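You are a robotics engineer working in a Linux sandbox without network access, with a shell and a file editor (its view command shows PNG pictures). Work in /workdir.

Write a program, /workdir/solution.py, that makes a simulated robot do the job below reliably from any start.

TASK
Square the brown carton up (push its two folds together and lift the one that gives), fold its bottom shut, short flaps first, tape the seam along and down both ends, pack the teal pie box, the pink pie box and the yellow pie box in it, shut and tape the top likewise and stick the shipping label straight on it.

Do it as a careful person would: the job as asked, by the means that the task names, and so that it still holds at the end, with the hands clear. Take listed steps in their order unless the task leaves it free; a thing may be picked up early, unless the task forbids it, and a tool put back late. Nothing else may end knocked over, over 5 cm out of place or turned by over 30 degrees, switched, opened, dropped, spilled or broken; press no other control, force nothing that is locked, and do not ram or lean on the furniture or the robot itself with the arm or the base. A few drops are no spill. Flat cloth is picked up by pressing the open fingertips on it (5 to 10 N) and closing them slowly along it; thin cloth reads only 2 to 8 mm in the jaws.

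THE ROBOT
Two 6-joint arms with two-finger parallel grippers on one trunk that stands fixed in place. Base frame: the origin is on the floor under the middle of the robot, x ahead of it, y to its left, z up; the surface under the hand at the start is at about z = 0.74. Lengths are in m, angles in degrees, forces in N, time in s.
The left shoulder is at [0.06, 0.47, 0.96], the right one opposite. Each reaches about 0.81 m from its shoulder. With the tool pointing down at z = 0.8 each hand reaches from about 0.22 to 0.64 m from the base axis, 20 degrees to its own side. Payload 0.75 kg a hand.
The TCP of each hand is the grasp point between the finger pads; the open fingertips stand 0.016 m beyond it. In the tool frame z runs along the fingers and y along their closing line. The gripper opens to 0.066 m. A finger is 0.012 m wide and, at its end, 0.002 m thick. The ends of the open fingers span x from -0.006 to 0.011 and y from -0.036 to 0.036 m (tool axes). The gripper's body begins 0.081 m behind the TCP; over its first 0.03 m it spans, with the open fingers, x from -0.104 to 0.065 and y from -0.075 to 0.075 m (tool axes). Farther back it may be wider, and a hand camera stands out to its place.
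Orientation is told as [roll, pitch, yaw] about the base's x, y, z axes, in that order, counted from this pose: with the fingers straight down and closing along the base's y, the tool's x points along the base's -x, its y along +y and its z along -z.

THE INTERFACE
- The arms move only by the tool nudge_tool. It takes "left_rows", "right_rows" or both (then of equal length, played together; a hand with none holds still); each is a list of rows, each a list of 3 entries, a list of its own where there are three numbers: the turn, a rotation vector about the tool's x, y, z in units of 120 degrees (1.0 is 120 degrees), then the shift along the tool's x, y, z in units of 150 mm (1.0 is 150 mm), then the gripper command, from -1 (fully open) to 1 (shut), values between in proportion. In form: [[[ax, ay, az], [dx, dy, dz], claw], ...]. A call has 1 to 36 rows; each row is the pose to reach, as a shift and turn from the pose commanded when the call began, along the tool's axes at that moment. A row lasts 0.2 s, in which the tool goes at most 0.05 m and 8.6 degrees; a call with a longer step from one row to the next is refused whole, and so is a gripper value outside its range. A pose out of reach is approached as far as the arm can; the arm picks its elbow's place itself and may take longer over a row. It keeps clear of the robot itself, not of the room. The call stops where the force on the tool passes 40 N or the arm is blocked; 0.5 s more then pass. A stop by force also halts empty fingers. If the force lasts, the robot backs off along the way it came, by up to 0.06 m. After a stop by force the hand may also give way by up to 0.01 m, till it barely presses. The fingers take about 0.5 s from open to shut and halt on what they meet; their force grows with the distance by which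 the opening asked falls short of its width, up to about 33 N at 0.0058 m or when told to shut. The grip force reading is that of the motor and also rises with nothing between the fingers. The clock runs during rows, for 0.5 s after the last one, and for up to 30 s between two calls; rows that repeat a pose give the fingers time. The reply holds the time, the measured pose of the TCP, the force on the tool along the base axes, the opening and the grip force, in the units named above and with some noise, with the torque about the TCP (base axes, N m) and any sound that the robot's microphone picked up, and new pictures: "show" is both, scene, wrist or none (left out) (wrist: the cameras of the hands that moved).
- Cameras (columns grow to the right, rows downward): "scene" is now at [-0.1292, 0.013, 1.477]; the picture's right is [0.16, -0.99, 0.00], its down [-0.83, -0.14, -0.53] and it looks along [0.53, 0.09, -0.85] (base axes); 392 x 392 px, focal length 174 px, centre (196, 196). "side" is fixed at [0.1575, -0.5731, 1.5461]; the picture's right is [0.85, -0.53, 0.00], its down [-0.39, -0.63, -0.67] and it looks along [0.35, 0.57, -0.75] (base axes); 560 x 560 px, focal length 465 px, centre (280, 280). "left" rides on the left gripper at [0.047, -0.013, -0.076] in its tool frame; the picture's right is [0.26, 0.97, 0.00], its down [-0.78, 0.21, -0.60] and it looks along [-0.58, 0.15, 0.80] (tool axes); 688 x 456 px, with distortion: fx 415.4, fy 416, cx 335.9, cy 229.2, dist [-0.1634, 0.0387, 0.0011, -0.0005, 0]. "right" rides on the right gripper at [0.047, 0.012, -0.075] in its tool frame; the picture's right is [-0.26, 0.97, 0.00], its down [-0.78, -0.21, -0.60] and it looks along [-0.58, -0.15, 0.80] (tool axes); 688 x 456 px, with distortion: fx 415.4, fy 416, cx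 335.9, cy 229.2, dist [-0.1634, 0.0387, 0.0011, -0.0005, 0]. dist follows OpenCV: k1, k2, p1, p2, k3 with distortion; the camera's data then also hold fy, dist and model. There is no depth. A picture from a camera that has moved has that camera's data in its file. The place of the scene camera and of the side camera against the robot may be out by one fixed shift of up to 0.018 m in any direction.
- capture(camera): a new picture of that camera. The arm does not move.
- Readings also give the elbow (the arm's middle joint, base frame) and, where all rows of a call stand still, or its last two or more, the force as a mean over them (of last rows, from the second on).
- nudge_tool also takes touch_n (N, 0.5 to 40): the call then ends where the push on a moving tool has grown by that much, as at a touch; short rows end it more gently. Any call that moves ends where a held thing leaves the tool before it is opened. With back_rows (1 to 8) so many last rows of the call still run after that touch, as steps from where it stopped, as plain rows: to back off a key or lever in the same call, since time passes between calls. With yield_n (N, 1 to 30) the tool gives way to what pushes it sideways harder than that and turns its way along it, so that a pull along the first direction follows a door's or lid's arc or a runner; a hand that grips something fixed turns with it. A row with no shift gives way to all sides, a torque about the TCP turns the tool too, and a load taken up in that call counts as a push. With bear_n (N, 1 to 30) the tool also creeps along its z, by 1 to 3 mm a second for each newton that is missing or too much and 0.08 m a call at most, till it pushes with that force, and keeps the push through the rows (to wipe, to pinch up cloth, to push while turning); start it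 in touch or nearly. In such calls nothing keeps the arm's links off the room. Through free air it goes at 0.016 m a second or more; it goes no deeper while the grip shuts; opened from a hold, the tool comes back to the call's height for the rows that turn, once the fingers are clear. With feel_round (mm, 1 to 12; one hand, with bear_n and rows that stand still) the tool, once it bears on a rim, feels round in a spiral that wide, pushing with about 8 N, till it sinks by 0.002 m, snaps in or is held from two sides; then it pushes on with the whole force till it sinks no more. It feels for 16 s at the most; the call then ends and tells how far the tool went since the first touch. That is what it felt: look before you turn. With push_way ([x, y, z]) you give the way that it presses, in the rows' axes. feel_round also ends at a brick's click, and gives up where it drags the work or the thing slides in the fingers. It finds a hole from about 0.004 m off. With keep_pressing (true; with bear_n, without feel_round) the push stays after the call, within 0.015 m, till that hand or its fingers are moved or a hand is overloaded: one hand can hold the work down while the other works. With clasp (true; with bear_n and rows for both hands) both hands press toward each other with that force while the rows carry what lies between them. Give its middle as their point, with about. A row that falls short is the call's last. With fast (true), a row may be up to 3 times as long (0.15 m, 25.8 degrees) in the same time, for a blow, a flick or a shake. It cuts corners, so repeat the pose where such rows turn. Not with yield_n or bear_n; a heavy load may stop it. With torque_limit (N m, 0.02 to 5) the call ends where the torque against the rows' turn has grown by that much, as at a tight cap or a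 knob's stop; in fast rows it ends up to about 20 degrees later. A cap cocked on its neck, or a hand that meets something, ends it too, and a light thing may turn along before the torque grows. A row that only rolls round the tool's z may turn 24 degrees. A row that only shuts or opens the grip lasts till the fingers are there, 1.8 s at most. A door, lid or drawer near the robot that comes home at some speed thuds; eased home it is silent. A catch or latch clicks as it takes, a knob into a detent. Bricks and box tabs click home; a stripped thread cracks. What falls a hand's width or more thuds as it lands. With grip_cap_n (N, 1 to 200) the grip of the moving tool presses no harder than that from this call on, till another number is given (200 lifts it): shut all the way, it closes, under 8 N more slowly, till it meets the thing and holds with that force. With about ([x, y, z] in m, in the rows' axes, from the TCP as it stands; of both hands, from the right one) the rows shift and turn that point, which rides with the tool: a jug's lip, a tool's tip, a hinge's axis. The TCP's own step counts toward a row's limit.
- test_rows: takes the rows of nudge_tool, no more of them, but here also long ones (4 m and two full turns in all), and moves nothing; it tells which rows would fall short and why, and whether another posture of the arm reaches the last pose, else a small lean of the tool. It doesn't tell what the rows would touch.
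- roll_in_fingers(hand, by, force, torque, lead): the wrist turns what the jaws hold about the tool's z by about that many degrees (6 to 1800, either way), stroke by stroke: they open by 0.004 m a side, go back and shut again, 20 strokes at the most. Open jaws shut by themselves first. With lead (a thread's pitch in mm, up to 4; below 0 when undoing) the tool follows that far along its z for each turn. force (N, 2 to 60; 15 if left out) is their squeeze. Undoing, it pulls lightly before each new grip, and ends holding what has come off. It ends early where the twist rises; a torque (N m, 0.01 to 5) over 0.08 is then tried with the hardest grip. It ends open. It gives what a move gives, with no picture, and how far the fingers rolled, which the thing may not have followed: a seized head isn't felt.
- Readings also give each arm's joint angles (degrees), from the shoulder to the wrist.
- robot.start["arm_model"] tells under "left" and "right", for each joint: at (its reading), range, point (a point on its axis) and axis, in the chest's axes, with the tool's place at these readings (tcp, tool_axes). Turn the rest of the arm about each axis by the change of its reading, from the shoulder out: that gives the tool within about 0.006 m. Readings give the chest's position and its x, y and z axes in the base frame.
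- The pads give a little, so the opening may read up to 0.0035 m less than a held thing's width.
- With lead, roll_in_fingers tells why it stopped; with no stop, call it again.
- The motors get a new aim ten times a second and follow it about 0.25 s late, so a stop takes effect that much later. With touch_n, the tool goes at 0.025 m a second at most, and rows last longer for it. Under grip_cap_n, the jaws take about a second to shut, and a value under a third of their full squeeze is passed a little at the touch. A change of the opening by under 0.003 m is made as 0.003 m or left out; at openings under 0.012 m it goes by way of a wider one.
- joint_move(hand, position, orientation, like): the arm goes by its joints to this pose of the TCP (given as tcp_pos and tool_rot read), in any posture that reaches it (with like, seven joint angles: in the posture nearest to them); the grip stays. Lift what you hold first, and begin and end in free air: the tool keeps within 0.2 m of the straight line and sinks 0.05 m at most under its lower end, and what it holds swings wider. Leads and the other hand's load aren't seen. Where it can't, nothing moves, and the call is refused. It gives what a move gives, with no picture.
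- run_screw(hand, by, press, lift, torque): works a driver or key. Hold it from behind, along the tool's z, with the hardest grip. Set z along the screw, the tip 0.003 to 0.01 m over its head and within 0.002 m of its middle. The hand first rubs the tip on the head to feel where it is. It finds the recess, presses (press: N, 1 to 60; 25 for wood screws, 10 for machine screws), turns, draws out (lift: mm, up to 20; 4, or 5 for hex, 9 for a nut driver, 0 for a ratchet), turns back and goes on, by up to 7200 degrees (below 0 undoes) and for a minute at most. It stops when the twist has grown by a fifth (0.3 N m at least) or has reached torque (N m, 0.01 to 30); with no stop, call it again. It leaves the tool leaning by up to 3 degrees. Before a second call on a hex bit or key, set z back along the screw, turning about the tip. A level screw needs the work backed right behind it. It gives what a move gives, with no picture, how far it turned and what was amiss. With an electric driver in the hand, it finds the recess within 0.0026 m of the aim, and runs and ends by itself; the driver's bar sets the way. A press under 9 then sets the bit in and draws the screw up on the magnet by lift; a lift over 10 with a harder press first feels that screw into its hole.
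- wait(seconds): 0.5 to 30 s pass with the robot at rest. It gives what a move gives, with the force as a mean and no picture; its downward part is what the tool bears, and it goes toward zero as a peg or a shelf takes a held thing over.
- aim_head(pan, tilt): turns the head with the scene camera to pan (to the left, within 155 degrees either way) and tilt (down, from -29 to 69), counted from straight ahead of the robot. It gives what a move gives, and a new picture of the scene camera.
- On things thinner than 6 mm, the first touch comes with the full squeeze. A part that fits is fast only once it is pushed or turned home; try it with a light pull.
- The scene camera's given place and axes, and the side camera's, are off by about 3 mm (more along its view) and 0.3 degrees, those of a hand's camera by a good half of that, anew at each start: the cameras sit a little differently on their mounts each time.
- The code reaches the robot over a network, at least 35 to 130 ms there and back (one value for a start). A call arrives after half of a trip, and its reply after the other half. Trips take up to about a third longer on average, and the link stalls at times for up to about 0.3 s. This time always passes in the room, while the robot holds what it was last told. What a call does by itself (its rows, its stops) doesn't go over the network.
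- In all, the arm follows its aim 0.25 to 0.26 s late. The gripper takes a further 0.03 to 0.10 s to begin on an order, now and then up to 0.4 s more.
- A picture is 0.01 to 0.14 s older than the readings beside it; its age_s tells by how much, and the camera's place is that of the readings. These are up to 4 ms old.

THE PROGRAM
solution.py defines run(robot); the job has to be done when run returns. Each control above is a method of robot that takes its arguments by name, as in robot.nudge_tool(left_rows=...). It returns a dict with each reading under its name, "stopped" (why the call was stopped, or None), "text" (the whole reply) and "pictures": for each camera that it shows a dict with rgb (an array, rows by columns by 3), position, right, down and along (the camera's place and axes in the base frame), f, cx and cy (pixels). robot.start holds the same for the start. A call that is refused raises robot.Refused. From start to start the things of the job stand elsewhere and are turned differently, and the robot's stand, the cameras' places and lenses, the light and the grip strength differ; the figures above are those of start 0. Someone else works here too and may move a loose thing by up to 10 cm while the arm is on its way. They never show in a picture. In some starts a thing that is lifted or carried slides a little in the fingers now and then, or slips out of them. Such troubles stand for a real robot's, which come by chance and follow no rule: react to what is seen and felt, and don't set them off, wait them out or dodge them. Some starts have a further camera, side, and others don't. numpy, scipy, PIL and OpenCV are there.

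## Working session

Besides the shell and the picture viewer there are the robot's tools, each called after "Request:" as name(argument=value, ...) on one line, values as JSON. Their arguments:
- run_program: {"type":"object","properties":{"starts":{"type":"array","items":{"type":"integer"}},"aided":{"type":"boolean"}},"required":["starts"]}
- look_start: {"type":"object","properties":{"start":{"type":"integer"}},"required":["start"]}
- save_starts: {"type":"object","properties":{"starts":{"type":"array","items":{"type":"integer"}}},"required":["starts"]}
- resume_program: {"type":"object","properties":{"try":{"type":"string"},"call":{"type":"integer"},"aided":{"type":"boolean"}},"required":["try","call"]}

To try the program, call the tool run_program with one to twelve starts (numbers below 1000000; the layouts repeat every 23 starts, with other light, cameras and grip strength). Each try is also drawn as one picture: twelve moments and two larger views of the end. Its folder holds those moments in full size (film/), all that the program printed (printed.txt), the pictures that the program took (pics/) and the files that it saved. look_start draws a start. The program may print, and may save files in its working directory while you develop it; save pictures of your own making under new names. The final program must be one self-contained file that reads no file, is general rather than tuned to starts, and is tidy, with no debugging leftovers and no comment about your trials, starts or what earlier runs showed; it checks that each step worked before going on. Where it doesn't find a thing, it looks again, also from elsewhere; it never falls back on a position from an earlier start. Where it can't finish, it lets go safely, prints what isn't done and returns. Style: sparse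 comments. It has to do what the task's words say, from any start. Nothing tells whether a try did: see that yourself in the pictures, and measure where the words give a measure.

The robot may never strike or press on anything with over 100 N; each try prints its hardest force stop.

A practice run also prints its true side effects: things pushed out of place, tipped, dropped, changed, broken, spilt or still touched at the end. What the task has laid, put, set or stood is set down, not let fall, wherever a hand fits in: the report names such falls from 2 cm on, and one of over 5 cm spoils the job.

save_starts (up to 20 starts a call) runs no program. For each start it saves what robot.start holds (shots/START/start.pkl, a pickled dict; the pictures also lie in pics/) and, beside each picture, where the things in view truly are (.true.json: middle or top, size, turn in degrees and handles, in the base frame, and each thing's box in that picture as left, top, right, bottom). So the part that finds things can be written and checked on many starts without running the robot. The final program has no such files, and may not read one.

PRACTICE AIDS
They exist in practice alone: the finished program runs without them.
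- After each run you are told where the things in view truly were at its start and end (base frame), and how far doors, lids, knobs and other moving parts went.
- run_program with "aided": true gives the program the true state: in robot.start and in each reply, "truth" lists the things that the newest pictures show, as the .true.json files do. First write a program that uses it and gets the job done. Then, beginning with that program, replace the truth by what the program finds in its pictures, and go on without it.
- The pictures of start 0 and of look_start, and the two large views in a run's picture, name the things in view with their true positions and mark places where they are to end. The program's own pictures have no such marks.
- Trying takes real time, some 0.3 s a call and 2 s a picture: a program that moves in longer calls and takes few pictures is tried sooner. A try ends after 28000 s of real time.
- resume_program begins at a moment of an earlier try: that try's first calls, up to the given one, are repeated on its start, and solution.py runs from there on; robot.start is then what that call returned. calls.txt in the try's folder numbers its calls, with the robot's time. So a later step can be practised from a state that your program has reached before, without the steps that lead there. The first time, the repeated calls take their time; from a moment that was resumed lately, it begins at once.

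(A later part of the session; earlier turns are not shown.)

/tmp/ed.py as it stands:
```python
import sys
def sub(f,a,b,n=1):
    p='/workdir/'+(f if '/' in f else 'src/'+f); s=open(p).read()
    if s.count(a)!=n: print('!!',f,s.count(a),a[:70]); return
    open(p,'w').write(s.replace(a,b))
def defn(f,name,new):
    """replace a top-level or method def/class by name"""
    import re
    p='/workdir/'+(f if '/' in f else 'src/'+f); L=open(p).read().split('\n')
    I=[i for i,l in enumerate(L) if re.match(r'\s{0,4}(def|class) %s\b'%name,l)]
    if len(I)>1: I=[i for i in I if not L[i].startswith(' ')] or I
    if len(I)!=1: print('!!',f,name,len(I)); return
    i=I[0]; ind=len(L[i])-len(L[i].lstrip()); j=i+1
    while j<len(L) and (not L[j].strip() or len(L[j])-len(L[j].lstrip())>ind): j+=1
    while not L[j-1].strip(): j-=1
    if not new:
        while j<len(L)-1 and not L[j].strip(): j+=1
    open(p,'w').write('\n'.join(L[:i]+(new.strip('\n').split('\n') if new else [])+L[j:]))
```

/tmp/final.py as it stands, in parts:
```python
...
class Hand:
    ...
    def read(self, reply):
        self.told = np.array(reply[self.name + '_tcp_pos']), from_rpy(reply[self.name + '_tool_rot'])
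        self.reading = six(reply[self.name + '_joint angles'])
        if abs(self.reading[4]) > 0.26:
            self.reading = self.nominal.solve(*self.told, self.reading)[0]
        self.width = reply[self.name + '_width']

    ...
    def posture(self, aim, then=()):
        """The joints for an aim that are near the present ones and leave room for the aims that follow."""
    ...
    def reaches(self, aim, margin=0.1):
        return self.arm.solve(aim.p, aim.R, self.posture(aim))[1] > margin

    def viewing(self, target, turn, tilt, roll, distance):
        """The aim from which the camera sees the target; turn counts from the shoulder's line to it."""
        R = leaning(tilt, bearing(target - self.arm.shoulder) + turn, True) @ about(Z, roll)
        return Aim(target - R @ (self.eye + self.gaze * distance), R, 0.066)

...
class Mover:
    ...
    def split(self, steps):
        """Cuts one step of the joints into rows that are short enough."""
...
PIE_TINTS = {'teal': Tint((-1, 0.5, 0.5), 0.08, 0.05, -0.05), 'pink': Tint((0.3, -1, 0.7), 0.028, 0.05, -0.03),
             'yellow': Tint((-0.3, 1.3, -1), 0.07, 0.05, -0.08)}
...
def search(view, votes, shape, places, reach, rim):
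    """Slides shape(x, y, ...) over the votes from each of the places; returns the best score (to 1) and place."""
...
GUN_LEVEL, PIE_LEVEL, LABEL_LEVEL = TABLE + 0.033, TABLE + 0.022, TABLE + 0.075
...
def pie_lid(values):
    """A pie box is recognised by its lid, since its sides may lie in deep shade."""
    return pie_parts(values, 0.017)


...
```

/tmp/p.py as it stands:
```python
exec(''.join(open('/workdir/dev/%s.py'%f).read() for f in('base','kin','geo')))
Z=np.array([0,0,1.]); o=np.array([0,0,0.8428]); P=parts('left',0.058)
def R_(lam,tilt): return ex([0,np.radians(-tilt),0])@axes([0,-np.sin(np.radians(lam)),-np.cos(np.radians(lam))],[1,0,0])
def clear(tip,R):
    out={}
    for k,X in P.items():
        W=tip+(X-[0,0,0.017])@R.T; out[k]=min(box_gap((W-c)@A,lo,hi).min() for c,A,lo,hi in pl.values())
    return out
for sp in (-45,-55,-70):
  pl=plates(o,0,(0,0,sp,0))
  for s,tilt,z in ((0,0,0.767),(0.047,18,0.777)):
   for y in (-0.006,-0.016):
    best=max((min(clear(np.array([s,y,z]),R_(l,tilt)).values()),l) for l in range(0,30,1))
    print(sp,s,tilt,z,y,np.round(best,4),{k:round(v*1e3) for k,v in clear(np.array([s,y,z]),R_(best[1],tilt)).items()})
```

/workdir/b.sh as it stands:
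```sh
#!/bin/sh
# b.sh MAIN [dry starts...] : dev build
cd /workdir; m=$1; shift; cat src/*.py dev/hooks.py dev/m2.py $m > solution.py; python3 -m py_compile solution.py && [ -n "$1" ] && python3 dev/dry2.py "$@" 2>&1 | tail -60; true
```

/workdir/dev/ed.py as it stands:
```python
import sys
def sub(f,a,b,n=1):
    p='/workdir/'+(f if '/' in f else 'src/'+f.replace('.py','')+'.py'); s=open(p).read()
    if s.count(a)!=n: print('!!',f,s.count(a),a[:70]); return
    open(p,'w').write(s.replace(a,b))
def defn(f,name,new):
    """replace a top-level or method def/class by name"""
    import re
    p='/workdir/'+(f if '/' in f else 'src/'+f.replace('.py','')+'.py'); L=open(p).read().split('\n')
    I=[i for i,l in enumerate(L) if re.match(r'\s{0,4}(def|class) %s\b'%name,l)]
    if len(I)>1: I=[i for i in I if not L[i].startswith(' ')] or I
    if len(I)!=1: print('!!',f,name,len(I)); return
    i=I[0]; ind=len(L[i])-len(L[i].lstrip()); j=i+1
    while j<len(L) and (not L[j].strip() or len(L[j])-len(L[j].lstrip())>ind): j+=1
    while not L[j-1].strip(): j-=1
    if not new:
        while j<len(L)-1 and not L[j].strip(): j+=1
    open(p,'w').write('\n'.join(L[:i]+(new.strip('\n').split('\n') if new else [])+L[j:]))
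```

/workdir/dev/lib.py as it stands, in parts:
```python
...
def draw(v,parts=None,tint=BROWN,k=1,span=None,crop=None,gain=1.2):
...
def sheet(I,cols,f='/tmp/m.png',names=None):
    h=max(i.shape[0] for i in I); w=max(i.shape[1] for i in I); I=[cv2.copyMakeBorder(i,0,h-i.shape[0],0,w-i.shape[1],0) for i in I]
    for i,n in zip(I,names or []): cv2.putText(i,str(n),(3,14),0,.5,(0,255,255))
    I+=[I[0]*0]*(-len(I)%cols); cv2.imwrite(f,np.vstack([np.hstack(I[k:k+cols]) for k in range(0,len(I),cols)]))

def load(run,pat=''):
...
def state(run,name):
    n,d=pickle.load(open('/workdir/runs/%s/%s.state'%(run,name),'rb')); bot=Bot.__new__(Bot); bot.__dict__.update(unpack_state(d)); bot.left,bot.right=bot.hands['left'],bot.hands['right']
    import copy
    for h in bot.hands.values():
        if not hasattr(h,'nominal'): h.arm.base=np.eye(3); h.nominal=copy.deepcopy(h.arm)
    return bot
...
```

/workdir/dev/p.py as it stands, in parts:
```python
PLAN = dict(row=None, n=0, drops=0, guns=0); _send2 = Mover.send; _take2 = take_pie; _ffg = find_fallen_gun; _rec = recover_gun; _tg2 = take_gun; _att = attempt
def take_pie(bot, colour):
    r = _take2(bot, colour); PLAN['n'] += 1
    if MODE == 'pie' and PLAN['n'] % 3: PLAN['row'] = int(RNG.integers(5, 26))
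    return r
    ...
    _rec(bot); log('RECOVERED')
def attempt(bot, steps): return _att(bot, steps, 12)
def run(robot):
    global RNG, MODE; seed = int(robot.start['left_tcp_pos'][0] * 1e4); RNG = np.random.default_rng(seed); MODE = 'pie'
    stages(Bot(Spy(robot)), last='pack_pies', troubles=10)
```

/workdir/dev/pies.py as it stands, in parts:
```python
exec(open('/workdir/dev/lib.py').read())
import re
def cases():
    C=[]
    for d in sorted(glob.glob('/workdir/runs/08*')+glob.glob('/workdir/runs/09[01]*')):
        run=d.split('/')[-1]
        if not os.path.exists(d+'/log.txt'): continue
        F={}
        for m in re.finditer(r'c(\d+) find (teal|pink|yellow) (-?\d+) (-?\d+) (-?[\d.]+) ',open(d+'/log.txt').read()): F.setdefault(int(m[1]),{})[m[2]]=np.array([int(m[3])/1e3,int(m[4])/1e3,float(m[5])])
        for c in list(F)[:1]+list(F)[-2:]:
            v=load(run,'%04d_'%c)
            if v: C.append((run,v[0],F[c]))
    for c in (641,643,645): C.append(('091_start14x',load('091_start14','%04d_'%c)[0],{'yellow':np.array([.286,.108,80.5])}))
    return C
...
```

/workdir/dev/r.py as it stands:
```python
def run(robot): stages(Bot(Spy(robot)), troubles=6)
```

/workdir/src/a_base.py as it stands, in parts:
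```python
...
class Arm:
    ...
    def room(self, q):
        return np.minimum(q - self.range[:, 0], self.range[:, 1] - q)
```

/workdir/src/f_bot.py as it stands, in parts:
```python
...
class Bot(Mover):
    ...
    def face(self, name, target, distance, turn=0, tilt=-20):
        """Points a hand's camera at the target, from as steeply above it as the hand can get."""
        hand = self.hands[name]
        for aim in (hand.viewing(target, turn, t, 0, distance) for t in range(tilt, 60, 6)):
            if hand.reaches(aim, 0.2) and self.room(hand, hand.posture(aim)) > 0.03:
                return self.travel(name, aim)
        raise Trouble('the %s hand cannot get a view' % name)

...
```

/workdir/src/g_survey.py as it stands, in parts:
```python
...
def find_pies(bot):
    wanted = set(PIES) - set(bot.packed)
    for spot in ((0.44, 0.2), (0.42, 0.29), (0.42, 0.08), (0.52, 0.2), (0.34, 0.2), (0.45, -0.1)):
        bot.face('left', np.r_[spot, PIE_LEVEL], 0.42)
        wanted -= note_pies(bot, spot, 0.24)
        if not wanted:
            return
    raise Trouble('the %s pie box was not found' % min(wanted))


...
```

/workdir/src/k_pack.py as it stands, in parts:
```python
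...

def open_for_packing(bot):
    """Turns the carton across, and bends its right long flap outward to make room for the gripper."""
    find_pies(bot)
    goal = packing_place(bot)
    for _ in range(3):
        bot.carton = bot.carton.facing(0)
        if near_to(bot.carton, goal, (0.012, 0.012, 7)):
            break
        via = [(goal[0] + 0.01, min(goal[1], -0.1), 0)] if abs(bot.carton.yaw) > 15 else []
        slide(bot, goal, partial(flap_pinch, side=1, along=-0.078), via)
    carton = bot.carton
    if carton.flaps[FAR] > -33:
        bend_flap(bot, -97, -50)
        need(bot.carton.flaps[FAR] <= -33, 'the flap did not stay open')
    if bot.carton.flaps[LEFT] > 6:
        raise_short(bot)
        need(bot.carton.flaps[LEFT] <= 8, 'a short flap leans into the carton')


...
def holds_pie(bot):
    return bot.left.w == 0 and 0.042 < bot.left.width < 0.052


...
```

```bash
cd /workdir && python3 - <<'E'
exec(open('/workdir/dev/ed.py').read())
sub('g_survey','''    for spot in ((0.44, 0.2), (0.42, 0.29), (0.42, 0.08), (0.52, 0.2), (0.34, 0.2), (0.45, -0.1)):
        bot.face('left', np.r_[spot, PIE_LEVEL], 0.42)
''','''    for tilt, spot in product((-20, 45), ((0.44, 0.2), (0.42, 0.29), (0.42, 0.08), (0.52, 0.2), (0.45, -0.1), (0.34, 0.2))):
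        bot.face('left', np.r_[spot, PIE_LEVEL], 0.42, tilt=tilt)
''')
sub('k_pack','0.042 < bot.left.width < 0.052','0.03 < bot.left.width < 0.052')
exec(open('/workdir/dev/lib.py').read())
st=pickle.load(open(sorted(glob.glob('/workdir/shots/*/start.pkl'))[0],'rb')); b=state('091_start14','open_for_packing'); h=b.left
for tilt in (-20,25,35,45):
  for spot in ((0.44, 0.2), (0.42, 0.29), (0.42, 0.08), (0.52, 0.2), (0.45, -0.1), (0.34, 0.2)):
    T=np.r_[spot,PIE_LEVEL]
    for t in range(tilt,60,6):
        a=h.viewing(T,0,t,0,.42)
        if h.reaches(a,.2) and b.room(h,h.posture(a))>.03: print(tilt,spot,t,a.p.round(2),'off vertical %.0f'%np.degrees(np.arccos(-(a.R@h.gaze)[2])),np.degrees(h.posture(a)).round()); break
    else: print(tilt,spot,None)
E
```

```text
-20 (0.44, 0.2) -8 [0.35 0.22 1.08] off vertical 19 [ 41.   9.  75.   0. 104.   5.]
-20 (0.42, 0.29) -14 [0.35 0.28 1.09] off vertical 13 [ 32.   7.  77.   1. 110.   6.]
-20 (0.42, 0.08) -8 [0.33 0.12 1.08] off vertical 19 [ 52.  24.  53.   0. 111.   5.]
-20 (0.52, 0.2) -8 [0.42 0.22 1.08] off vertical 19 [ 35.  25.  52.   0. 111.   5.]
-20 (0.45, -0.1) 16 [0.3  0.05 1.01] off vertical 42 [60. 13. 83. -2. 68.  5.]
-20 (0.34, 0.2) -14 [0.28 0.21 1.09] off vertical 13 [ 49.   5.  80.   1. 109.   6.]
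25 (0.44, 0.2) 25 [0.22 0.32 0.98] off vertical 51 [ 50. -42. 144.  -8.  54.  18.]
25 (0.42, 0.29) 25 [0.18 0.37 0.98] off vertical 51 [ 54. -58. 150. -12.  66.  30.]
25 (0.42, 0.08) 25 [0.23 0.24 0.98] off vertical 51 [ 58. -27. 135.  -6.  47.  13.]
25 (0.52, 0.2) 25 [0.29 0.3  0.98] off vertical 51 [ 40. -27. 135.  -6.  47.  13.]
25 (0.45, -0.1) 25 [0.28 0.09 0.98] off vertical 51 [ 61.   3. 106.  -4.  46.   8.]
25 (0.34, 0.2) 25 [0.14 0.35 0.98] off vertical 51 [ 76. -61. 151. -14.  70.  35.]
35 (0.44, 0.2) 35 [0.19 0.34 0.93] off vertical 61 [ 62. -54. 161. -23.  43.  39.]
35 (0.42, 0.29) 35 [0.15 0.39 0.93] off vertical 61 [108. -71. 164. -35.  82.  85.]
35 (0.42, 0.08) 35 [0.2  0.26 0.93] off vertical 61 [ 62. -35. 154. -18.  29.  28.]
35 (0.52, 0.2) 35 [0.26 0.31 0.93] off vertical 61 [ 45. -35. 153. -18.  28.  28.]
35 (0.45, -0.1) 35 [0.26 0.11 0.93] off vertical 61 [ 62.  -2. 126. -11.  22.  16.]
35 (0.34, 0.2) 35 [0.11 0.37 0.93] off vertical 61 [146. -71. 164. -34.  94. 102.]
45 (0.44, 0.2) None
45 (0.42, 0.29) None
45 (0.42, 0.08) None
45 (0.52, 0.2) None
45 (0.45, -0.1) 45 [0.25 0.13 0.88] off vertical 71 [ 64.   0. 142.  41.  -9. -35.]
45 (0.34, 0.2) None
```

```bash
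cd /workdir && python3 - <<'E'
exec(open('/workdir/dev/ed.py').read())
sub('g_survey','product((-20, 45), ((0.44, 0.2), (0.42, 0.29), (0.42, 0.08), (0.52, 0.2), (0.45, -0.1), (0.34, 0.2)))','product((-20, 15), ((0.44, 0.2), (0.42, 0.29), (0.42, 0.08), (0.52, 0.2), (0.34, 0.2), (0.45, -0.1)))')
sub('dev/p.py',"if MODE == 'pie' and PLAN['n'] % 3: PLAN['row'] = int(RNG.integers(5, 26))","if MODE == 'pie' and PLAN['n'] == PLAN.setdefault('which', RNG.integers(1, 4)): PLAN['row'] = int(RNG.integers(12, 28))")
sub('dev/p.py',"last='pack_pies', troubles=10","troubles=6")
sub('dev/p.py',"def attempt(bot, steps): return _att(bot, steps, 12)\n","")
E
export OMP_NUM_THREADS=1; ./b.sh dev/p.py 3 | tail -2 | cut -c1-150; df -h /workdir | tail -1
```

```text
The carton is packed, taped and labelled.
3 c647 T/calibrati:1160 relbow 29 | calibrati:1161 relbow 29 | T/look:1309 lelbow 29 | T/hold_flap:1760 lelbow 25 | hold_flap:1761 lelbow 31 | take_gu
/dev/vda        252G   14G   68G  17% /
```

Request:
run_program(starts=[0,1,3,7,15,20], aided=true)

```text
start 0: the program ran to its end; ended at 1276 s after 745 calls; force stops 0; side effects: none; picture: runs/100_start0/film.png
truly, at the start (base frame, m): brown carton middle [0.454, -0.076, 0.742], turned -101.0 degrees; pie box middle [0.452, 0.135, 0.762], turned 7.0 degrees; brown carton inside top [0.41, -0.068, 0.818], turned -101.0 degrees; pie box middle [0.441, 0.214, 0.762], turned 7.0 degrees; pie box middle [0.431, 0.294, 0.762], turned 7.0 degrees; shipping label middle [0.629, 0.208, 0.815], turned -119.0 degrees; brown carton left bottom flap middle [0.376, -0.031, 0.748], turned to 0.0 degrees (shut 90.0, open 0.0); brown carton front bottom flap middle [0.367, -0.06, 0.742], turned to 0.0 degrees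 (shut 90.0, open 0.0); order tray middle [0.441, 0.214, 0.745], turned -83.0 degrees; brown carton back bottom flap middle [0.339, -0.208, 0.751], turned to 0.0 degrees (shut 90.0, open 0.0); brown carton left wall middle [0.46, -0.047, 0.748], turned to 2.0 degrees (shut 90.0, open 0.0); label feeder middle [0.652, 0.196, 0.777], turned -119.0 degrees; brown carton right bottom flap middle [0.338, -0.238, 0.744], turned to -0.0 degrees (shut 90.0, open 0.0); brown carton back wall middle [0.427, -0.224, 0.751], turned to 178.0 degrees (shut 90.0, open 0.0); brown carton left top flap middle [0.543, -0.062, 0.748], turned to 0.0 degrees (shut 90.0, open 0.0); brown carton right wall middle [0.421, -0.254, 0.744], turned to 2.0 degrees (shut 90.0, open 0.0)
truly, at the end (base frame, m): brown carton middle [0.361, -0.18, 0.792], turned 149.0 degrees; pie box middle [0.457, -0.162, 0.765], turned 57.0 degrees; brown carton inside top [0.401, -0.115, 0.748], turned 149.0 degrees; pie box middle [0.333, -0.074, 0.765], turned 63.0 degrees; shipping label middle [0.414, -0.079, 0.845], turned -121.0 degrees; red tape gun middle [0.537, -0.502, 0.773], turned 24.0 degrees; tool tray middle [0.534, -0.496, 0.745], turned -66.0 degrees; brown carton front top flap middle [0.381, -0.148, 0.843], turned to 90.2 degrees (shut 90.0, open 0.0); brown carton left top flap middle [0.456, -0.15, 0.839], turned to 90.0 degrees (shut 90.0, open 0.0); order tray middle [0.44, 0.215, 0.745], turned -83.0 degrees; brown carton left wall middle [0.489, -0.168, 0.792], turned to 87.4 degrees (shut 90.0, open 0.0); brown carton back top flap middle [0.415, -0.078, 0.843], turned to 90.3 degrees (shut 90.0, open 0.0); brown carton right top flap middle [0.34, -0.076, 0.839], turned to 90.0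 degrees (shut 90.0, open 0.0)
truly, parts that move: brown carton left bottom flap turns from 90 (shut) to 0 (open) degrees: 0 at the start, 0 to 122.2 on the way, 89.7 at the end; brown carton front bottom flap turns from 90 (shut) to 0 (open) degrees: 0 at the start, -0.6 to 90.3 on the way, 90 at the end; brown carton back bottom flap turns from 90 (shut) to 0 (open) degrees: 0 at the start, -1.6 to 90.3 on the way, 90 at the end; brown carton left wall turns from 90 (shut) to 0 (open) degrees: 2 at the start, 2 to 125 on the way, 87.4 at the end; brown carton right bottom flap turns from 90 (shut) to 0 (open) degrees: -0 at the start, -0 to 107.4 on the way, 89.7 at the end; brown carton back wall turns from 90 (shut) to 0 (open) degrees: 178 at the start, 55 to 178 on the way, 92.6 at the end; brown carton left top flap turns from 90 (shut) to 0 (open) degrees: 0 at the start, 0 to 127.2 on the way, 90 at the end; brown carton right wall turns from 90 (shut) to 0 (open) degrees: 2 at the start, 2 to 125 on the way, 87.4 at the end
Trouble: dropped.
The carton is packed, taped and labelled.

start 1: the program ran to its end; ended at 1355 s after 822 calls; force stops 0; side effects: none; picture: runs/100_start1/film.png
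truly, at the start (base frame, m): brown carton middle [0.462, -0.149, 0.742], turned -88.0 degrees; pie box middle [0.403, 0.121, 0.762], turned -16.0 degrees; brown carton inside top [0.418, -0.151, 0.818], turned -88.0 degrees; pie box middle [0.425, 0.198, 0.762], turned -16.0 degrees; pie box middle [0.447, 0.275, 0.762], turned -16.0 degrees; shipping label middle [0.663, 0.133, 0.815], turned -123.0 degrees; brown carton left bottom flap middle [0.376, -0.122, 0.748], turned to 0.0 degrees (shut 90.0, open 0.0); brown carton front bottom flap middle [0.373, -0.153, 0.742], turned to 0.0 degrees (shut 90.0, open 0.0); order tray middle [0.425, 0.198, 0.745], turned -106.0 degrees; brown carton left wall middle [0.461, -0.119, 0.748], turned to 2.0 degrees (shut 90.0, open 0.0); brown carton left top flap middle [0.546, -0.115, 0.748], turned to 0.0 degrees (shut 90.0, open 0.0); brown carton back bottom flap middle [0.38, -0.302, 0.751], turned to 0.0 degrees (shut 90.0, open 0.0); brown carton front top flap middle [0.551, -0.145, 0.742], turned to 0.0 degrees (shut 90.0, open 0.0); brown carton back wall middle [0.468, -0.299, 0.751], turned to 178.0 degrees (shut 90.0, open 0.0); brown carton right bottom flap middle [0.385, -0.332, 0.744], turned to -0.0 degrees (shut 90.0, open 0.0); brown carton right wall middle [0.47, -0.329, 0.744], turned to 2.0 degrees (shut 90.0, open 0.0)
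truly, at the end (base frame, m): brown carton middle [0.359, -0.181, 0.792], turned 149.0 degrees; pie box middle [0.461, -0.148, 0.771], turned 57.0 degrees; pie box middle [0.327, -0.079, 0.765], turned -115.0 degrees; pie box middle [0.392, -0.113, 0.762], turned -119.0 degrees; shipping label middle [0.412, -0.082, 0.845], turned -121.0 degrees; red tape gun middle [0.544, -0.497, 0.773], turned 10.0 degrees; brown carton front top flap middle [0.378, -0.148, 0.843], turned to 90.2 degrees (shut 90.0, open 0.0); tool tray middle [0.546, -0.497, 0.745], turned -80.0 degrees; brown carton left top flap middle [0.453, -0.15, 0.839], turned to 90.0 degrees (shut 90.0, open 0.0); brown carton left wall middle [0.487, -0.167, 0.792], turned to 87.4 degrees (shut 90.0, open 0.0); order tray middle [0.425, 0.198, 0.745], turned -106.0 degrees; brown carton back top flap middle [0.412, -0.078, 0.843], turned to 90.3 degrees (shut 90.0, open 0.0); brown carton right top flap middle [0.337, -0.077, 0.839], turned to 90.0 degrees (shut 90.0, open 0.0)
truly, parts that move: brown carton left bottom flap turns from 90 (shut) to 0 (open) degrees: 0 at the start, -0.1 to 124 on the way, 89.7 at the end; brown carton front bottom flap turns from 90 (shut) to 0 (open) degrees: 0 at the start, -0.8 to 90.3 on the way, 90 at the end; brown carton left wall turns from 90 (shut) to 0 (open) degrees: 2 at the start, 2 to 125.5 on the way, 87.4 at the end; brown carton left top flap turns from 90 (shut) to 0 (open) degrees: 0 at the start, 0 to 125.5 on the way, 90 at the end; brown carton back bottom flap turns from 90 (shut) to 0 (open) degrees: 0 at the start, -1.6 to 90.3 on the way, 90 at the end; brown carton front top flap turns from 90 (shut) to 0 (open) degrees: 0 at the start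, -50.5 to 90.4 on the way, 90.2 at the end; brown carton back wall turns from 90 (shut) to 0 (open) degrees: 178 at the start, 54.5 to 178 on the way, 92.6 at the end; brown carton right bottom flap turns from 90 (shut) to 0 (open) degrees: -0 at the start, -0 to 107.4 on the way, 89.7 at the end
Trouble: dropped.
Trouble: a hand met something on its way.
Trouble: the pink pie box has been moved.
The carton is packed, taped and labelled.

start 3: the program ran to its end; ended at 802 s after 521 calls; force stops 0; side effects: order velvet was dropped, not set down; pie box was let fall 19 cm into its place; picture: runs/100_start3/film.png
truly, at the start (base frame, m): brown carton middle [0.476, -0.087, 0.742], turned -95.0 degrees; pie box middle [0.41, 0.128, 0.762], turned -12.0 degrees; brown carton inside top [0.432, -0.083, 0.818], turned -95.0 degrees; pie box middle [0.426, 0.206, 0.762], turned -12.0 degrees; pie box middle [0.443, 0.284, 0.762], turned -12.0 degrees; shipping label middle [0.652, 0.129, 0.815], turned -71.0 degrees; brown carton left bottom flap middle [0.394, -0.05, 0.748], turned to 0.0 degrees (shut 90.0, open 0.0); brown carton front bottom flap middle [0.388, -0.08, 0.742], turned to 0.0 degrees (shut 90.0, open 0.0); brown carton left wall middle [0.479, -0.057, 0.748], turned to 2.0 degrees (shut 90.0, open 0.0); brown carton back bottom flap middle [0.375, -0.229, 0.751], turned to 0.0 degrees (shut 90.0, open 0.0); brown carton right bottom flap middle [0.377, -0.259, 0.744], turned to -0.0 degrees (shut 90.0, open 0.0); brown carton back wall middle [0.464, -0.236, 0.751], turned to 178.0 degrees (shut 90.0, open 0.0); brown carton left top flap middle [0.563, -0.064, 0.748], turned to 0.0 degrees (shut 90.0, open 0.0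); brown carton front top flap middle [0.565, -0.094, 0.742], turned to 0.0 degrees (shut 90.0, open 0.0); order tray middle [0.426, 0.206, 0.745], turned -102.0 degrees; brown carton right wall middle [0.461, -0.266, 0.744], turned to 2.0 degrees (shut 90.0, open 0.0)
truly, at the end (base frame, m): brown carton middle [0.352, -0.114, 0.792], turned 179.0 degrees; pie box middle [0.406, -0.038, 0.765], turned -90.0 degrees; brown carton inside top [0.353, -0.037, 0.748], turned 179.0 degrees; pie box middle [0.409, 0.154, 0.768], turned -45.0 degrees; pie box middle [0.443, 0.284, 0.762], turned -12.0 degrees; shipping label middle [0.652, 0.129, 0.815], turned -71.0 degrees; brown carton front top flap middle [0.352, -0.141, 0.87], turned to -45.7 degrees (shut 90.0, open 0.0); red tape gun middle [0.552, -0.503, 0.773], turned -11.0 degrees; tool tray middle [0.55, -0.493, 0.745], turned -99.0 degrees; order tray middle [0.426, 0.206, 0.745], turned -102.0 degrees
truly, parts that move: brown carton left bottom flap turns from 90 (shut) to 0 (open) degrees: 0 at the start, 0 to 121.7 on the way, 89.8 at the end; brown carton front bottom flap turns from 90 (shut) to 0 (open) degrees: 0 at the start, -0.7 to 90.3 on the way, 90.1 at the end; brown carton left wall turns from 90 (shut) to 0 (open) degrees: 2 at the start, 2 to 124.1 on the way, 87.4 at the end; brown carton back bottom flap turns from 90 (shut) to 0 (open) degrees: 0 at the start, -1.7 to 90.3 on the way, 90.1 at the end; brown carton right bottom flap turns from 90 (shut) to 0 (open) degrees: -0 at the start, -0 to 108.9 on the way, 89.8 at the end; brown carton back wall turns from 90 (shut) to 0 (open) degrees: 178 at the start, 55.9 to 178 on the way, 92.6 at the end; brown carton left top flap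 turns from 90 (shut) to 0 (open) degrees: 0 at the start, 0 to 1.2 on the way, 1.1 at the end; brown carton front top flap turns from 90 (shut) to 0 (open) degrees: 0 at the start, -50.7 to 4.6 on the way, -45.7 at the end
Trouble: dropped.
Trouble: the pink pie box has been moved.
Trouble: the pink pie box has been moved.
Trouble: the pink pie box has been moved.
Trouble: the pink pie box has been moved.
Not done: pack the pie boxes; shut and tape the top; stick the label on.

start 7: the program ran to its end; ended at 1212 s after 729 calls; force stops 0; side effects: none; picture: runs/100_start7/film.png
truly, at the start (base frame, m): brown carton middle [0.441, -0.059, 0.742], turned -82.0 degrees; pie box middle [0.406, 0.134, 0.762], turned -4.0 degrees; brown carton inside top [0.397, -0.065, 0.818], turned -82.0 degrees; pie box middle [0.412, 0.213, 0.762], turned -4.0 degrees; pie box middle [0.418, 0.293, 0.762], turned -4.0 degrees; shipping label middle [0.645, 0.194, 0.815], turned -70.0 degrees; order tray middle [0.412, 0.213, 0.745], turned -94.0 degrees; brown carton left bottom flap middle [0.353, -0.041, 0.748], turned to 0.0 degrees (shut 90.0, open 0.0); brown carton front bottom flap middle [0.353, -0.072, 0.742], turned to 0.0 degrees (shut 90.0, open 0.0); brown carton left wall middle [0.437, -0.029, 0.748], turned to 2.0 degrees (shut 90.0, open 0.0); brown carton left top flap middle [0.521, -0.017, 0.748], turned to 0.0 degrees (shut 90.0, open 0.0); brown carton back bottom flap middle [0.375, -0.22, 0.751], turned to 0.0 degrees (shut 90.0, open 0.0); brown carton front top flap middle [0.529, -0.046, 0.742], turned to 0.0 degrees (shut 90.0, open 0.0); brown carton back wall middle [0.463, -0.208, 0.751], turned to 178.0 degrees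 (shut 90.0, open 0.0); brown carton right bottom flap middle [0.383, -0.249, 0.744], turned to -0.0 degrees (shut 90.0, open 0.0); brown carton right wall middle [0.467, -0.238, 0.744], turned to 2.0 degrees (shut 90.0, open 0.0)
truly, at the end (base frame, m): brown carton middle [0.357, -0.182, 0.792], turned 152.0 degrees; pie box middle [0.456, -0.151, 0.765], turned -118.0 degrees; brown carton inside top [0.394, -0.115, 0.748], turned 152.0 degrees; pie box middle [0.389, -0.116, 0.762], turned -117.0 degrees; shipping label middle [0.404, -0.082, 0.845], turned -118.0 degrees; red tape gun middle [0.487, -0.509, 0.773], turned -22.0 degrees; tool tray middle [0.485, -0.503, 0.745], turned -111.0 degrees; brown carton front top flap middle [0.375, -0.149, 0.843], turned to 90.2 degrees (shut 90.0, open 0.0); brown carton left top flap middle [0.451, -0.147, 0.839], turned to 90.0 degrees (shut 90.0, open 0.0); order tray middle [0.412, 0.213, 0.745], turned -94.0 degrees; brown carton left wall middle [0.485, -0.163, 0.792], turned to 87.4 degrees (shut 90.0, open 0.0); brown carton right top flap middle [0.331, -0.079, 0.839], turned to 90.0 degrees (shut 90.0, open 0.0); brown carton back top flap middle [0.406, -0.077, 0.843], turned to 90.3 degrees (shut 90.0, open 0.0)
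truly, parts that move: brown carton left bottom flap turns from 90 (shut) to 0 (open) degrees: 0 at the start, 0 to 124.7 on the way, 89.7 at the end; brown carton front bottom flap turns from 90 (shut) to 0 (open) degrees: 0 at the start, -0.8 to 90.3 on the way, 90 at the end; brown carton left wall turns from 90 (shut) to 0 (open) degrees: 2 at the start, 2 to 124.8 on the way, 87.4 at the end; brown carton left top flap turns from 90 (shut) to 0 (open) degrees: 0 at the start, 0 to 125.5 on the way, 90 at the end; brown carton back bottom flap turns from 90 (shut) to 0 (open) degrees: 0 at the start, -1.6 to 90.3 on the way, 90 at the end; brown carton front top flap turns from 90 (shut) to 0 (open) degrees: 0 at the start, -50.7 to 90.3 on the way, 90.2 at the end; brown carton back wall turns from 90 (shut) to 0 (open) degrees: 178 at the start, 55.2 to 178 on the way, 92.6 at the end; brown carton right bottom flap turns from 90 (shut) to 0 (open) degrees: -0 at the start, -0 to 108.3 on the way, 89.7 at the end
Trouble: dropped.
The carton is packed, taped and labelled.

start 15: the program ran to its end; ended at 1296 s after 757 calls; force stops 0; side effects: none; picture: runs/100_start15/film.png
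truly, at the start (base frame, m): brown carton middle [0.394, -0.13, 0.742], turned -44.0 degrees; pie box middle [0.454, 0.217, 0.762], turned 93.0 degrees; brown carton inside top [0.363, -0.162, 0.818], turned -44.0 degrees; pie box middle [0.375, 0.213, 0.762], turned 93.0 degrees; pie box middle [0.295, 0.209, 0.762], turned 93.0 degrees; shipping label middle [0.557, 0.175, 0.815], turned -90.0 degrees; order tray middle [0.375, 0.213, 0.745], turned 3.0 degrees; brown carton left bottom flap middle [0.314, -0.17, 0.748], turned to 0.0 degrees (shut 90.0, open 0.0); brown carton left wall middle [0.373, -0.109, 0.748], turned to 2.0 degrees (shut 90.0, open 0.0); brown carton front bottom flap middle [0.333, -0.194, 0.742], turned to 0.0 degrees (shut 90.0, open 0.0); label feeder middle [0.583, 0.175, 0.777], turned -90.0 degrees; brown carton left top flap middle [0.432, -0.048, 0.748], turned to 0.0 degrees (shut 90.0, open 0.0); brown carton front top flap middle [0.456, -0.066, 0.742], turned to 0.0 degrees (shut 90.0, open 0.0); brown carton back bottom flap middle [0.44, -0.298, 0.751], turned to 0.0 degrees (shut 90.0, open 0.0); brown carton back wall middle [0.502, -0.234, 0.751], turned to 178.0 degrees (shut 90.0, open 0.0); brown carton back top flap middle [0.564, -0.171, 0.751], turned to 0.0 degrees (shut 90.0, open 0.0)
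truly, at the end (base frame, m): brown carton middle [0.358, -0.182, 0.792], turned 152.0 degrees; pie box middle [0.455, -0.153, 0.765], turned 59.0 degrees; brown carton inside top [0.394, -0.114, 0.748], turned 152.0 degrees; pie box middle [0.323, -0.077, 0.765], turned 64.0 degrees; pie box middle [0.389, -0.116, 0.762], turned -116.0 degrees; shipping label middle [0.405, -0.081, 0.845], turned -119.0 degrees; red tape gun middle [0.443, -0.566, 0.773], turned -1.0 degrees; tool tray middle [0.435, -0.567, 0.745], turned -93.0 degrees; brown carton front top flap middle [0.376, -0.148, 0.843], turned to 90.2 degrees (shut 90.0, open 0.0); brown carton left top flap middle [0.451, -0.147, 0.839], turned to 90.0 degrees (shut 90.0, open 0.0); order tray middle [0.374, 0.213, 0.745], turned 3.0 degrees; brown carton left wall middle [0.485, -0.164, 0.792], turned to 87.4 degrees (shut 90.0, open 0.0); brown carton right top flap middle [0.332, -0.079, 0.839], turned to 90.0 degrees (shut 90.0, open 0.0); brown carton back top flap middle [0.407, -0.077, 0.843], turned to 90.3 degrees (shut 90.0, open 0.0)
truly, parts that move: brown carton left bottom flap turns from 90 (shut) to 0 (open) degrees: 0 at the start, 0 to 125.8 on the way, 89.7 at the end; brown carton left wall turns from 90 (shut) to 0 (open) degrees: 2 at the start, 2 to 124.7 on the way, 87.4 at the end; brown carton front bottom flap turns from 90 (shut) to 0 (open) degrees: 0 at the start, -1.2 to 90.3 on the way, 90 at the end; brown carton left top flap turns from 90 (shut) to 0 (open) degrees: 0 at the start, 0 to 126.5 on the way, 90 at the end; brown carton front top flap turns from 90 (shut) to 0 (open) degrees: 0 at the start, -50.4 to 90.4 on the way, 90.2 at the end; brown carton back bottom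 flap turns from 90 (shut) to 0 (open) degrees: 0 at the start, -1.6 to 90.3 on the way, 90 at the end; brown carton back wall turns from 90 (shut) to 0 (open) degrees: 178 at the start, 55.3 to 178 on the way, 92.6 at the end; brown carton back top flap turns from 90 (shut) to 0 (open) degrees: 0 at the start, -2.9 to 90.3 on the way, 90.3 at the end
Trouble: dropped.
The carton is packed, taped and labelled.

start 20: the program ran to its end; ended at 1343 s after 753 calls; force stops 0; side effects: none; picture: runs/100_start20/film.png
truly, at the start (base frame, m): brown carton middle [0.488, -0.084, 0.742], turned -112.0 degrees; pie box middle [0.43, 0.125, 0.762], turned 0.0 degrees; brown carton inside top [0.447, -0.068, 0.818], turned -112.0 degrees; pie box middle [0.43, 0.205, 0.762], turned 0.0 degrees; pie box middle [0.43, 0.285, 0.762], turned 0.0 degrees; shipping label middle [0.62, 0.16, 0.815], turned -90.0 degrees; brown carton left bottom flap middle [0.421, -0.024, 0.748], turned to 0.0 degrees (shut 90.0, open 0.0); brown carton front bottom flap middle [0.406, -0.051, 0.742], turned to 0.0 degrees (shut 90.0, open 0.0); brown carton back bottom flap middle [0.349, -0.19, 0.751], turned to 0.0 degrees (shut 90.0, open 0.0); brown carton left wall middle [0.499, -0.057, 0.748], turned to 2.0 degrees (shut 90.0, open 0.0); brown carton right bottom flap middle [0.341, -0.219, 0.744], turned to -0.0 degrees (shut 90.0, open 0.0); brown carton back wall middle [0.431, -0.223, 0.751], turned to 178.0 degrees (shut 90.0, open 0.0); order tray middle [0.43, 0.205, 0.745], turned -90.0 degrees; brown carton right wall middle [0.42, -0.251, 0.744], turned to 2.0 degrees (shut 90.0, open 0.0); brown carton left top flap middle [0.578, -0.089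, 0.748], turned to 0.0 degrees (shut 90.0, open 0.0); brown carton front top flap middle [0.57, -0.118, 0.742], turned to 0.0 degrees (shut 90.0, open 0.0)
truly, at the end (base frame, m): brown carton middle [0.357, -0.185, 0.792], turned 150.0 degrees; pie box middle [0.453, -0.161, 0.765], turned 58.0 degrees; brown carton inside top [0.396, -0.119, 0.748], turned 150.0 degrees; pie box middle [0.326, -0.077, 0.765], turned 64.0 degrees; shipping label middle [0.408, -0.083, 0.845], turned -120.0 degrees; red tape gun middle [0.504, -0.471, 0.773], turned 1.0 degrees; tool tray middle [0.5, -0.47, 0.745], turned -90.0 degrees; brown carton front top flap middle [0.376, -0.152, 0.843], turned to 90.2 degrees (shut 90.0, open 0.0); brown carton left top flap middle [0.451, -0.153, 0.839], turned to 90.0 degrees (shut 90.0, open 0.0); order tray middle [0.43, 0.205, 0.745], turned -90.0 degrees; brown carton left wall middle [0.485, -0.17, 0.792], turned to 87.4 degrees (shut 90.0, open 0.0); brown carton back top flap middle [0.409, -0.082, 0.843], turned to 90.3 degrees (shut 90.0, open 0.0); brown carton right top flap middle [0.334, -0.081, 0.839], turned to 90.0 degrees (shut 90.0, open 0.0)
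truly, parts that move: brown carton left bottom flap turns from 90 (shut) to 0 (open) degrees: 0 at the start, 0 to 126.3 on the way, 89.7 at the end; brown carton front bottom flap turns from 90 (shut) to 0 (open) degrees: 0 at the start, -1.1 to 90.3 on the way, 90 at the end; brown carton back bottom flap turns from 90 (shut) to 0 (open) degrees: 0 at the start, -1.6 to 90.3 on the way, 90 at the end; brown carton left wall turns from 90 (shut) to 0 (open) degrees: 2 at the start, 2 to 124.4 on the way, 87.4 at the end; brown carton right bottom flap turns from 90 (shut) to 0 (open) degrees: -0 at the start, -0 to 107.4 on the way, 89.7 at the end; brown carton back wall turns from 90 (shut) to 0 (open) degrees: 178 at the start, 55.6 to 178 on the way, 92.6 at the end; brown carton right wall turns from 90 (shut) to 0 (open) degrees: 2 at the start, 2 to 124.4 on the way, 87.4 at the end; brown carton left top flap turns from 90 (shut) to 0 (open) degrees: 0 at the start, 0 to 125.6 on the way, 90 at the end
Trouble: dropped.
The carton is packed, taped and labelled.
```

```bash
cd /workdir; for s in 0 1 3 7 15 20; do echo == $s; grep -E "DROP|PIES" runs/100_start$s/log.txt | cut -c1-120 | head -3; done; grep -B2 "has been moved" runs/100_start[13]/log.txt | cut -c1-170 | grep -E "FIT|find" | head; python3 - <<'E'
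exec(open('/workdir/dev/lib.py').read())
import re
I=[];N=[]
for s in (3,1):
    r='100_start%d'%s; L=open('/workdir/runs/%s/log.txt'%r).read()
    m=re.search(r'c(\d+) +FIT l \[(.*?)\].*\n.*has been moved',L); c=int(m[1]); pl=np.array(m[2].split(),float)
    for k in (c-2,c):
        v=load(r,'%04d_'%k)[0]; I.append(cv2.resize(draw(v,pie_lid(pl),PIE_TINTS['pink']),None,fx=.6,fy=.6,interpolation=cv2.INTER_AREA)); N.append('%d '%s+v.file[:4])
sheet(I,4,names=N)
E
```

```text
== 0
c460 DROP [0.3967 0.2035 0.995 ]
c470 PIES ['[416 -52 765] y90 t0', '[268 -43 765] y95 t0', '[399 234 762] y37 t0']
== 1
c404 DROP [0.3458 0.0094 0.9754]
c414 PIES ['[299  72 764] y179 t90', '[420 199 762] y-16 t0', '[442 276 762] y-16 t0']
c452 PIES ['[299  72 764] y179 t90', '[420 199 762] y-16 t0', '[442 276 762] y-16 t0']
== 3
c430 DROP [0.3725 0.1093 0.9878]
c440 PIES ['[404 -41 765] y-90 t0', '[405 150 768] y-45 t90', '[438 280 762] y-12 t0']
c461 PIES ['[404 -41 765] y-90 t0', '[405 150 768] y-45 t90', '[438 280 762] y-12 t0']
== 7
c422 DROP [0.3745 0.1341 0.9919]
c432 PIES ['[398 -41 765] y-90 t0', '[378 156 762] y-41 t0', '[419 294 762] y-4 t0']
== 15
c477 DROP [0.3378 0.0861 0.9862]
c487 PIES ['[418 -46 765] y87 t0', '[269 -42 765] y92 t0', '[320 139 767] y94 t5']
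== 20
c471 DROP [0.3947 0.1763 0.9927]
c481 PIES ['[417 -49 765] y87 t0', '[268 -39 765] y93 t0', '[404 197 762] y27 t0']
runs/100_start1/log.txt-c508 find yellow 445 276 164 m0.69 | err 3 -0 -0.28
runs/100_start1/log.txt-c510   FIT l [  0.4233   0.1986 164.143 ] sd [0.004 0.004 2.   ] m0.00 n 0 0.0s
runs/100_start3/log.txt-c449 find yellow None m0.21 | err None
runs/100_start3/log.txt-c451   FIT l [  0.4102   0.1541 134.6873] sd [0.0029 0.0029 0.3312] m0.36 n 12 0.0s
runs/100_start3/log.txt-c470 find yellow None m0.15 | err None
runs/100_start3/log.txt-c472   FIT l [  0.4103   0.1544 134.6792] sd [0.0029 0.0029 0.3316] m0.36 n 12 0.0s
runs/100_start3/log.txt-c491 find yellow None m0.18 | err None
runs/100_start3/log.txt-c493   FIT l [  0.4105   0.1549 134.5262] sd [0.0029 0.0029 0.3322] m0.36 n 12 0.0s
runs/100_start3/log.txt-c512 find yellow None m0.21 | err None
runs/100_start3/log.txt-c514   FIT l [  0.4102   0.1543 134.6548] sd [0.0029 0.0029 0.3333] m0.36 n 12 0.0s
```

View /tmp/m.png

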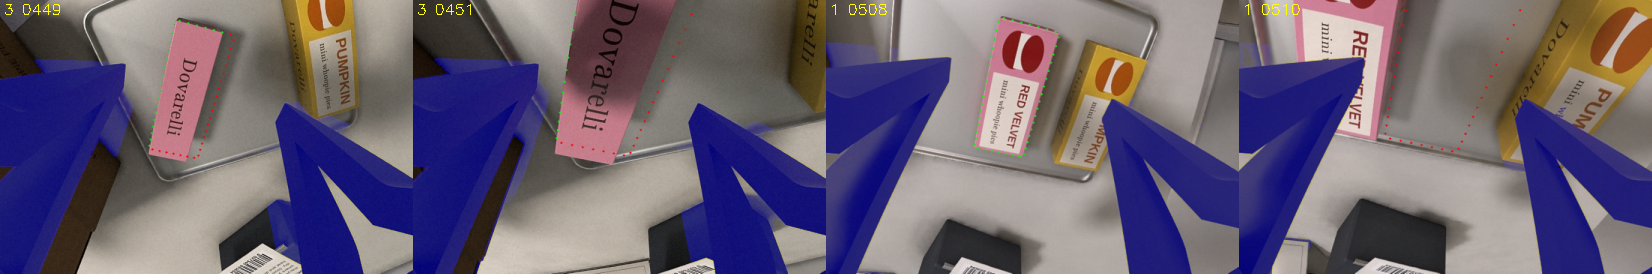

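```bash
cd /workdir && python3 - <<'E'
import glob
for r,n in (('099_start102',421),('099_start104',513)):
    L=[l.split() for l in open('/workdir/runs/%s/calls.txt'%r)]
    P=sorted(int(f.split('/')[-1].split('_')[0]) for f in glob.glob('/workdir/runs/%s/pics/*.png'%r))
    C=[l for l in L if l[-1] in('capture','aim_head')]; P=P[len(P)-len(C):]; c=C[P.index(n)]; i=L.index(c)
    print(r,' '.join('%s:%s'%(l[1],l[-1][:3]) for l in L[i:i+17]))
E
grep -B3 "left the tool" runs/0[78]*/log.txt | grep STOP | cut -c1-100; sed -n 1,32p src/e_things.py; sed -n 1,22p src/k_pack.py; grep -n "pie_parts\|pie_lid\|bot.pies\|PIES\[" src/*.py | cut -c1-150
```

```text
099_start102 669.9:cap 671.2:nud 672.8:nud 675.8:nud 677.7:nud 679.9:nud 682.1:nud 682.9:joi 683.9:nud 684.6:joi 684.7:cap 684.8:cap 684.9:cap 686.7:nud 687.7:nud 687.8:cap 687.8:cap
099_start104 820.0:cap 821.2:nud 822.2:nud 823.9:nud 827.1:nud 829.8:nud 830.8:nud 831.8:nud 833.4:nud 835.4:nud 841.1:nud 842.0:joi 843.0:nud 843.8:joi 843.9:cap 844.0:cap 844.1:cap
runs/071_start2/log.txt:c137 STOP stopped in row 2 (right hand): the held thing left the tool; the c
runs/071_start2/log.txt:c163 STOP stopped in row 2 (right hand): the held thing left the tool; the c
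runs/071_start2/log.txt:c189 STOP stopped in row 2 (right hand): the held thing left the tool; the c
runs/071_start2/log.txt:c215 STOP stopped in row 2 (right hand): the held thing left the tool; the c
runs/071_start22/log.txt:c116 STOP stopped in row 2 (right hand): the held thing left the tool; the 
runs/071_start22/log.txt:c145 STOP stopped in row 2 (right hand): the held thing left the tool; the 
runs/071_start22/log.txt:c174 STOP stopped in row 2 (right hand): the held thing left the tool; the 
runs/071_start22/log.txt:c203 STOP stopped in row 2 (right hand): the held thing left the tool; the 
runs/071_start9/log.txt:c116 STOP stopped in row 2 (right hand): the held thing left the tool; the c
runs/071_start9/log.txt:c145 STOP stopped in row 2 (right hand): the held thing left the tool; the c
runs/071_start9/log.txt:c174 STOP stopped in row 2 (right hand): the held thing left the tool; the c
runs/071_start9/log.txt:c203 STOP stopped in row 2 (right hand): the held thing left the tool; the c
runs/072_start9/log.txt:c251 STOP stopped in row 11 (right hand): the held thing left the tool; the 
runs/074_start3/log.txt:c560 STOP stopped in row 10 (right hand): the held thing left the tool; the 
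runs/074_start6/log.txt:c256 STOP stopped in row 5 (right hand): the held thing left the tool; the c
runs/079_start15/log.txt:c82 STOP stopped in row 7 (right hand): the held thing left the tool; the c
runs/080_start6/log.txt:c579 STOP stopped in row 1 (left hand): the held thing left the tool; the co
runs/085_start22/log.txt:c566 STOP stopped in row 11 (right hand): the held thing left the tool; the
runs/086_start10/log.txt:c317 STOP stopped in row 7 (right hand): the held thing left the tool; the 
runs/086_start16/log.txt:c312 STOP stopped in row 9 (right hand): the held thing left the tool; the 
runs/086_start22/log.txt:c361 STOP stopped in row 6 (right hand): the held thing left the tool; the 
runs/086_start22/log.txt:c382 STOP stopped in row 13 (right hand): the held thing left the tool; the
runs/087_start10/log.txt:c299 STOP stopped in row 11 (right hand): the held thing left the tool; the
runs/088_start45/log.txt:c433 STOP stopped in row 4 (left hand): the held thing left the tool; the c
runs/088_start45/log.txt:c434 STOP stopped in row 1 (left hand): the held thing left the tool; the c
# ---------------------------------------------------------------- the other things

GUN_LEVEL, PIE_LEVEL, LABEL_LEVEL = TABLE + 0.033, TABLE + 0.022, TABLE + 0.075
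LABEL_LENGTH, LABEL_BAND = 0.114, 0.019


def level(yaw, side=1):
    return heading(yaw), side * heading(yaw + 90), Z


def gun_parts(roller, axes):
    """Roll and handle. From the roller's middle the axes run forward, toward the roll and along the roller."""
    ring = [(0.0545 * cos(a) - 0.1045, 0.0545 * sin(a) + 0.06, z) for a in range(0, 360, 20) for z in (-0.025, 0.024)]
    bar = [(u, 0.033 + w * s, z * t) for w, z in ((0.0114, 0.007), (0.009, 0.0118), (0.004, 0.014))
           for u in (-0.2945, -0.1645) for s in (-1, 1) for t in (-1, 1)]
    return [roller + np.array(points) @ np.array(axes) for points in (ring, bar)]


def lying_gun(values):
    return gun_parts(np.r_[values[:2], GUN_LEVEL], level(values[2]))


def pie_parts(values, bottom=-0.018):
    return [block(np.r_[values[:2], PIE_LEVEL], level(values[2]), (-0.059, 0.059), (-0.024, 0.024), (bottom, 0.018))]


def pie_lid(values):
    """A pie box is recognised by its lid, since its sides may lie in deep shade."""
    return pie_parts(values, 0.017)


def label_parts(values):
# ---------------------------------------------------------------- turning back and packing

def turn_back(bot):
    """Lifts the carton between both hands and turns it on to its taped bottom."""
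    if not bot.carton.inverted:
        return
    carton = bot.carton
    x, y, line = max(0.385, bot.edge + 0.075), -0.11, 100
    keys = [(carton.x, carton.y, TABLE + 0.11, carton.yaw - 28, 0, 30), (x, y, TABLE + 0.19, line, 0, 10),
            (x, y, TABLE + 0.19, line, -90, 0), (x, y, TABLE + 0.19, line, -180, -10),
            (x, y, TABLE + 0.11, line, -180, -35), (x, y, TABLE + 0.087, line, -180, -35)]
    between_hands(bot, keys, Standing(x, y, line - 31, 180 - carton.corner, 0, 0, 0, 0, inverted=False))
    need(not bot.carton.inverted, 'the carton did not turn over')


def packing_place(bot):
    """Near the pie boxes, but with room for the hand that picks them."""
    nearest_pie = min(place[1] for place in bot.pies.values())
    return max(0.345, bot.edge + 0.045), np.clip(nearest_pie - 0.162, -0.056, -0.04), 0


def open_for_packing(bot):
src/e_things.py:23:def pie_parts(values, bottom=-0.018):
src/e_things.py:27:def pie_lid(values):
src/e_things.py:29:    return pie_parts(values, 0.017)
src/e_things.py:65:PIES = {name: Kind(pie_lid, tint, range(0, 180, 15)) for name, tint in PIE_TINTS.items()}
src/g_survey.py:109:        place = None if colour in bot.packed else find(view, PIES[colour], spot, reach, bot.carton.parts())
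src/g_survey.py:111:            bot.pies[colour], bot.things[colour] = place, pie_parts(place)
src/k_pack.py:18:    nearest_pie = min(place[1] for place in bot.pies.values())
src/k_pack.py:90:        place = bot.pies[colour]
src/k_pack.py:103:        elif norm(bot.pies[colour][:2] - place[:2]) < 0.02:
src/k_pack.py:110:    place = bot.pies[colour]
src/k_pack.py:128:    closer = fit(pie_lid, bot.pies[colour], (0.004, 0.004, 2), [bot.view('left')], PIE_TINTS[colour], (0.005, 0.003, 0.002))
src/k_pack.py:130:    bot.pies[colour], bot.things[colour] = closer.values, pie_parts(closer.values)
```

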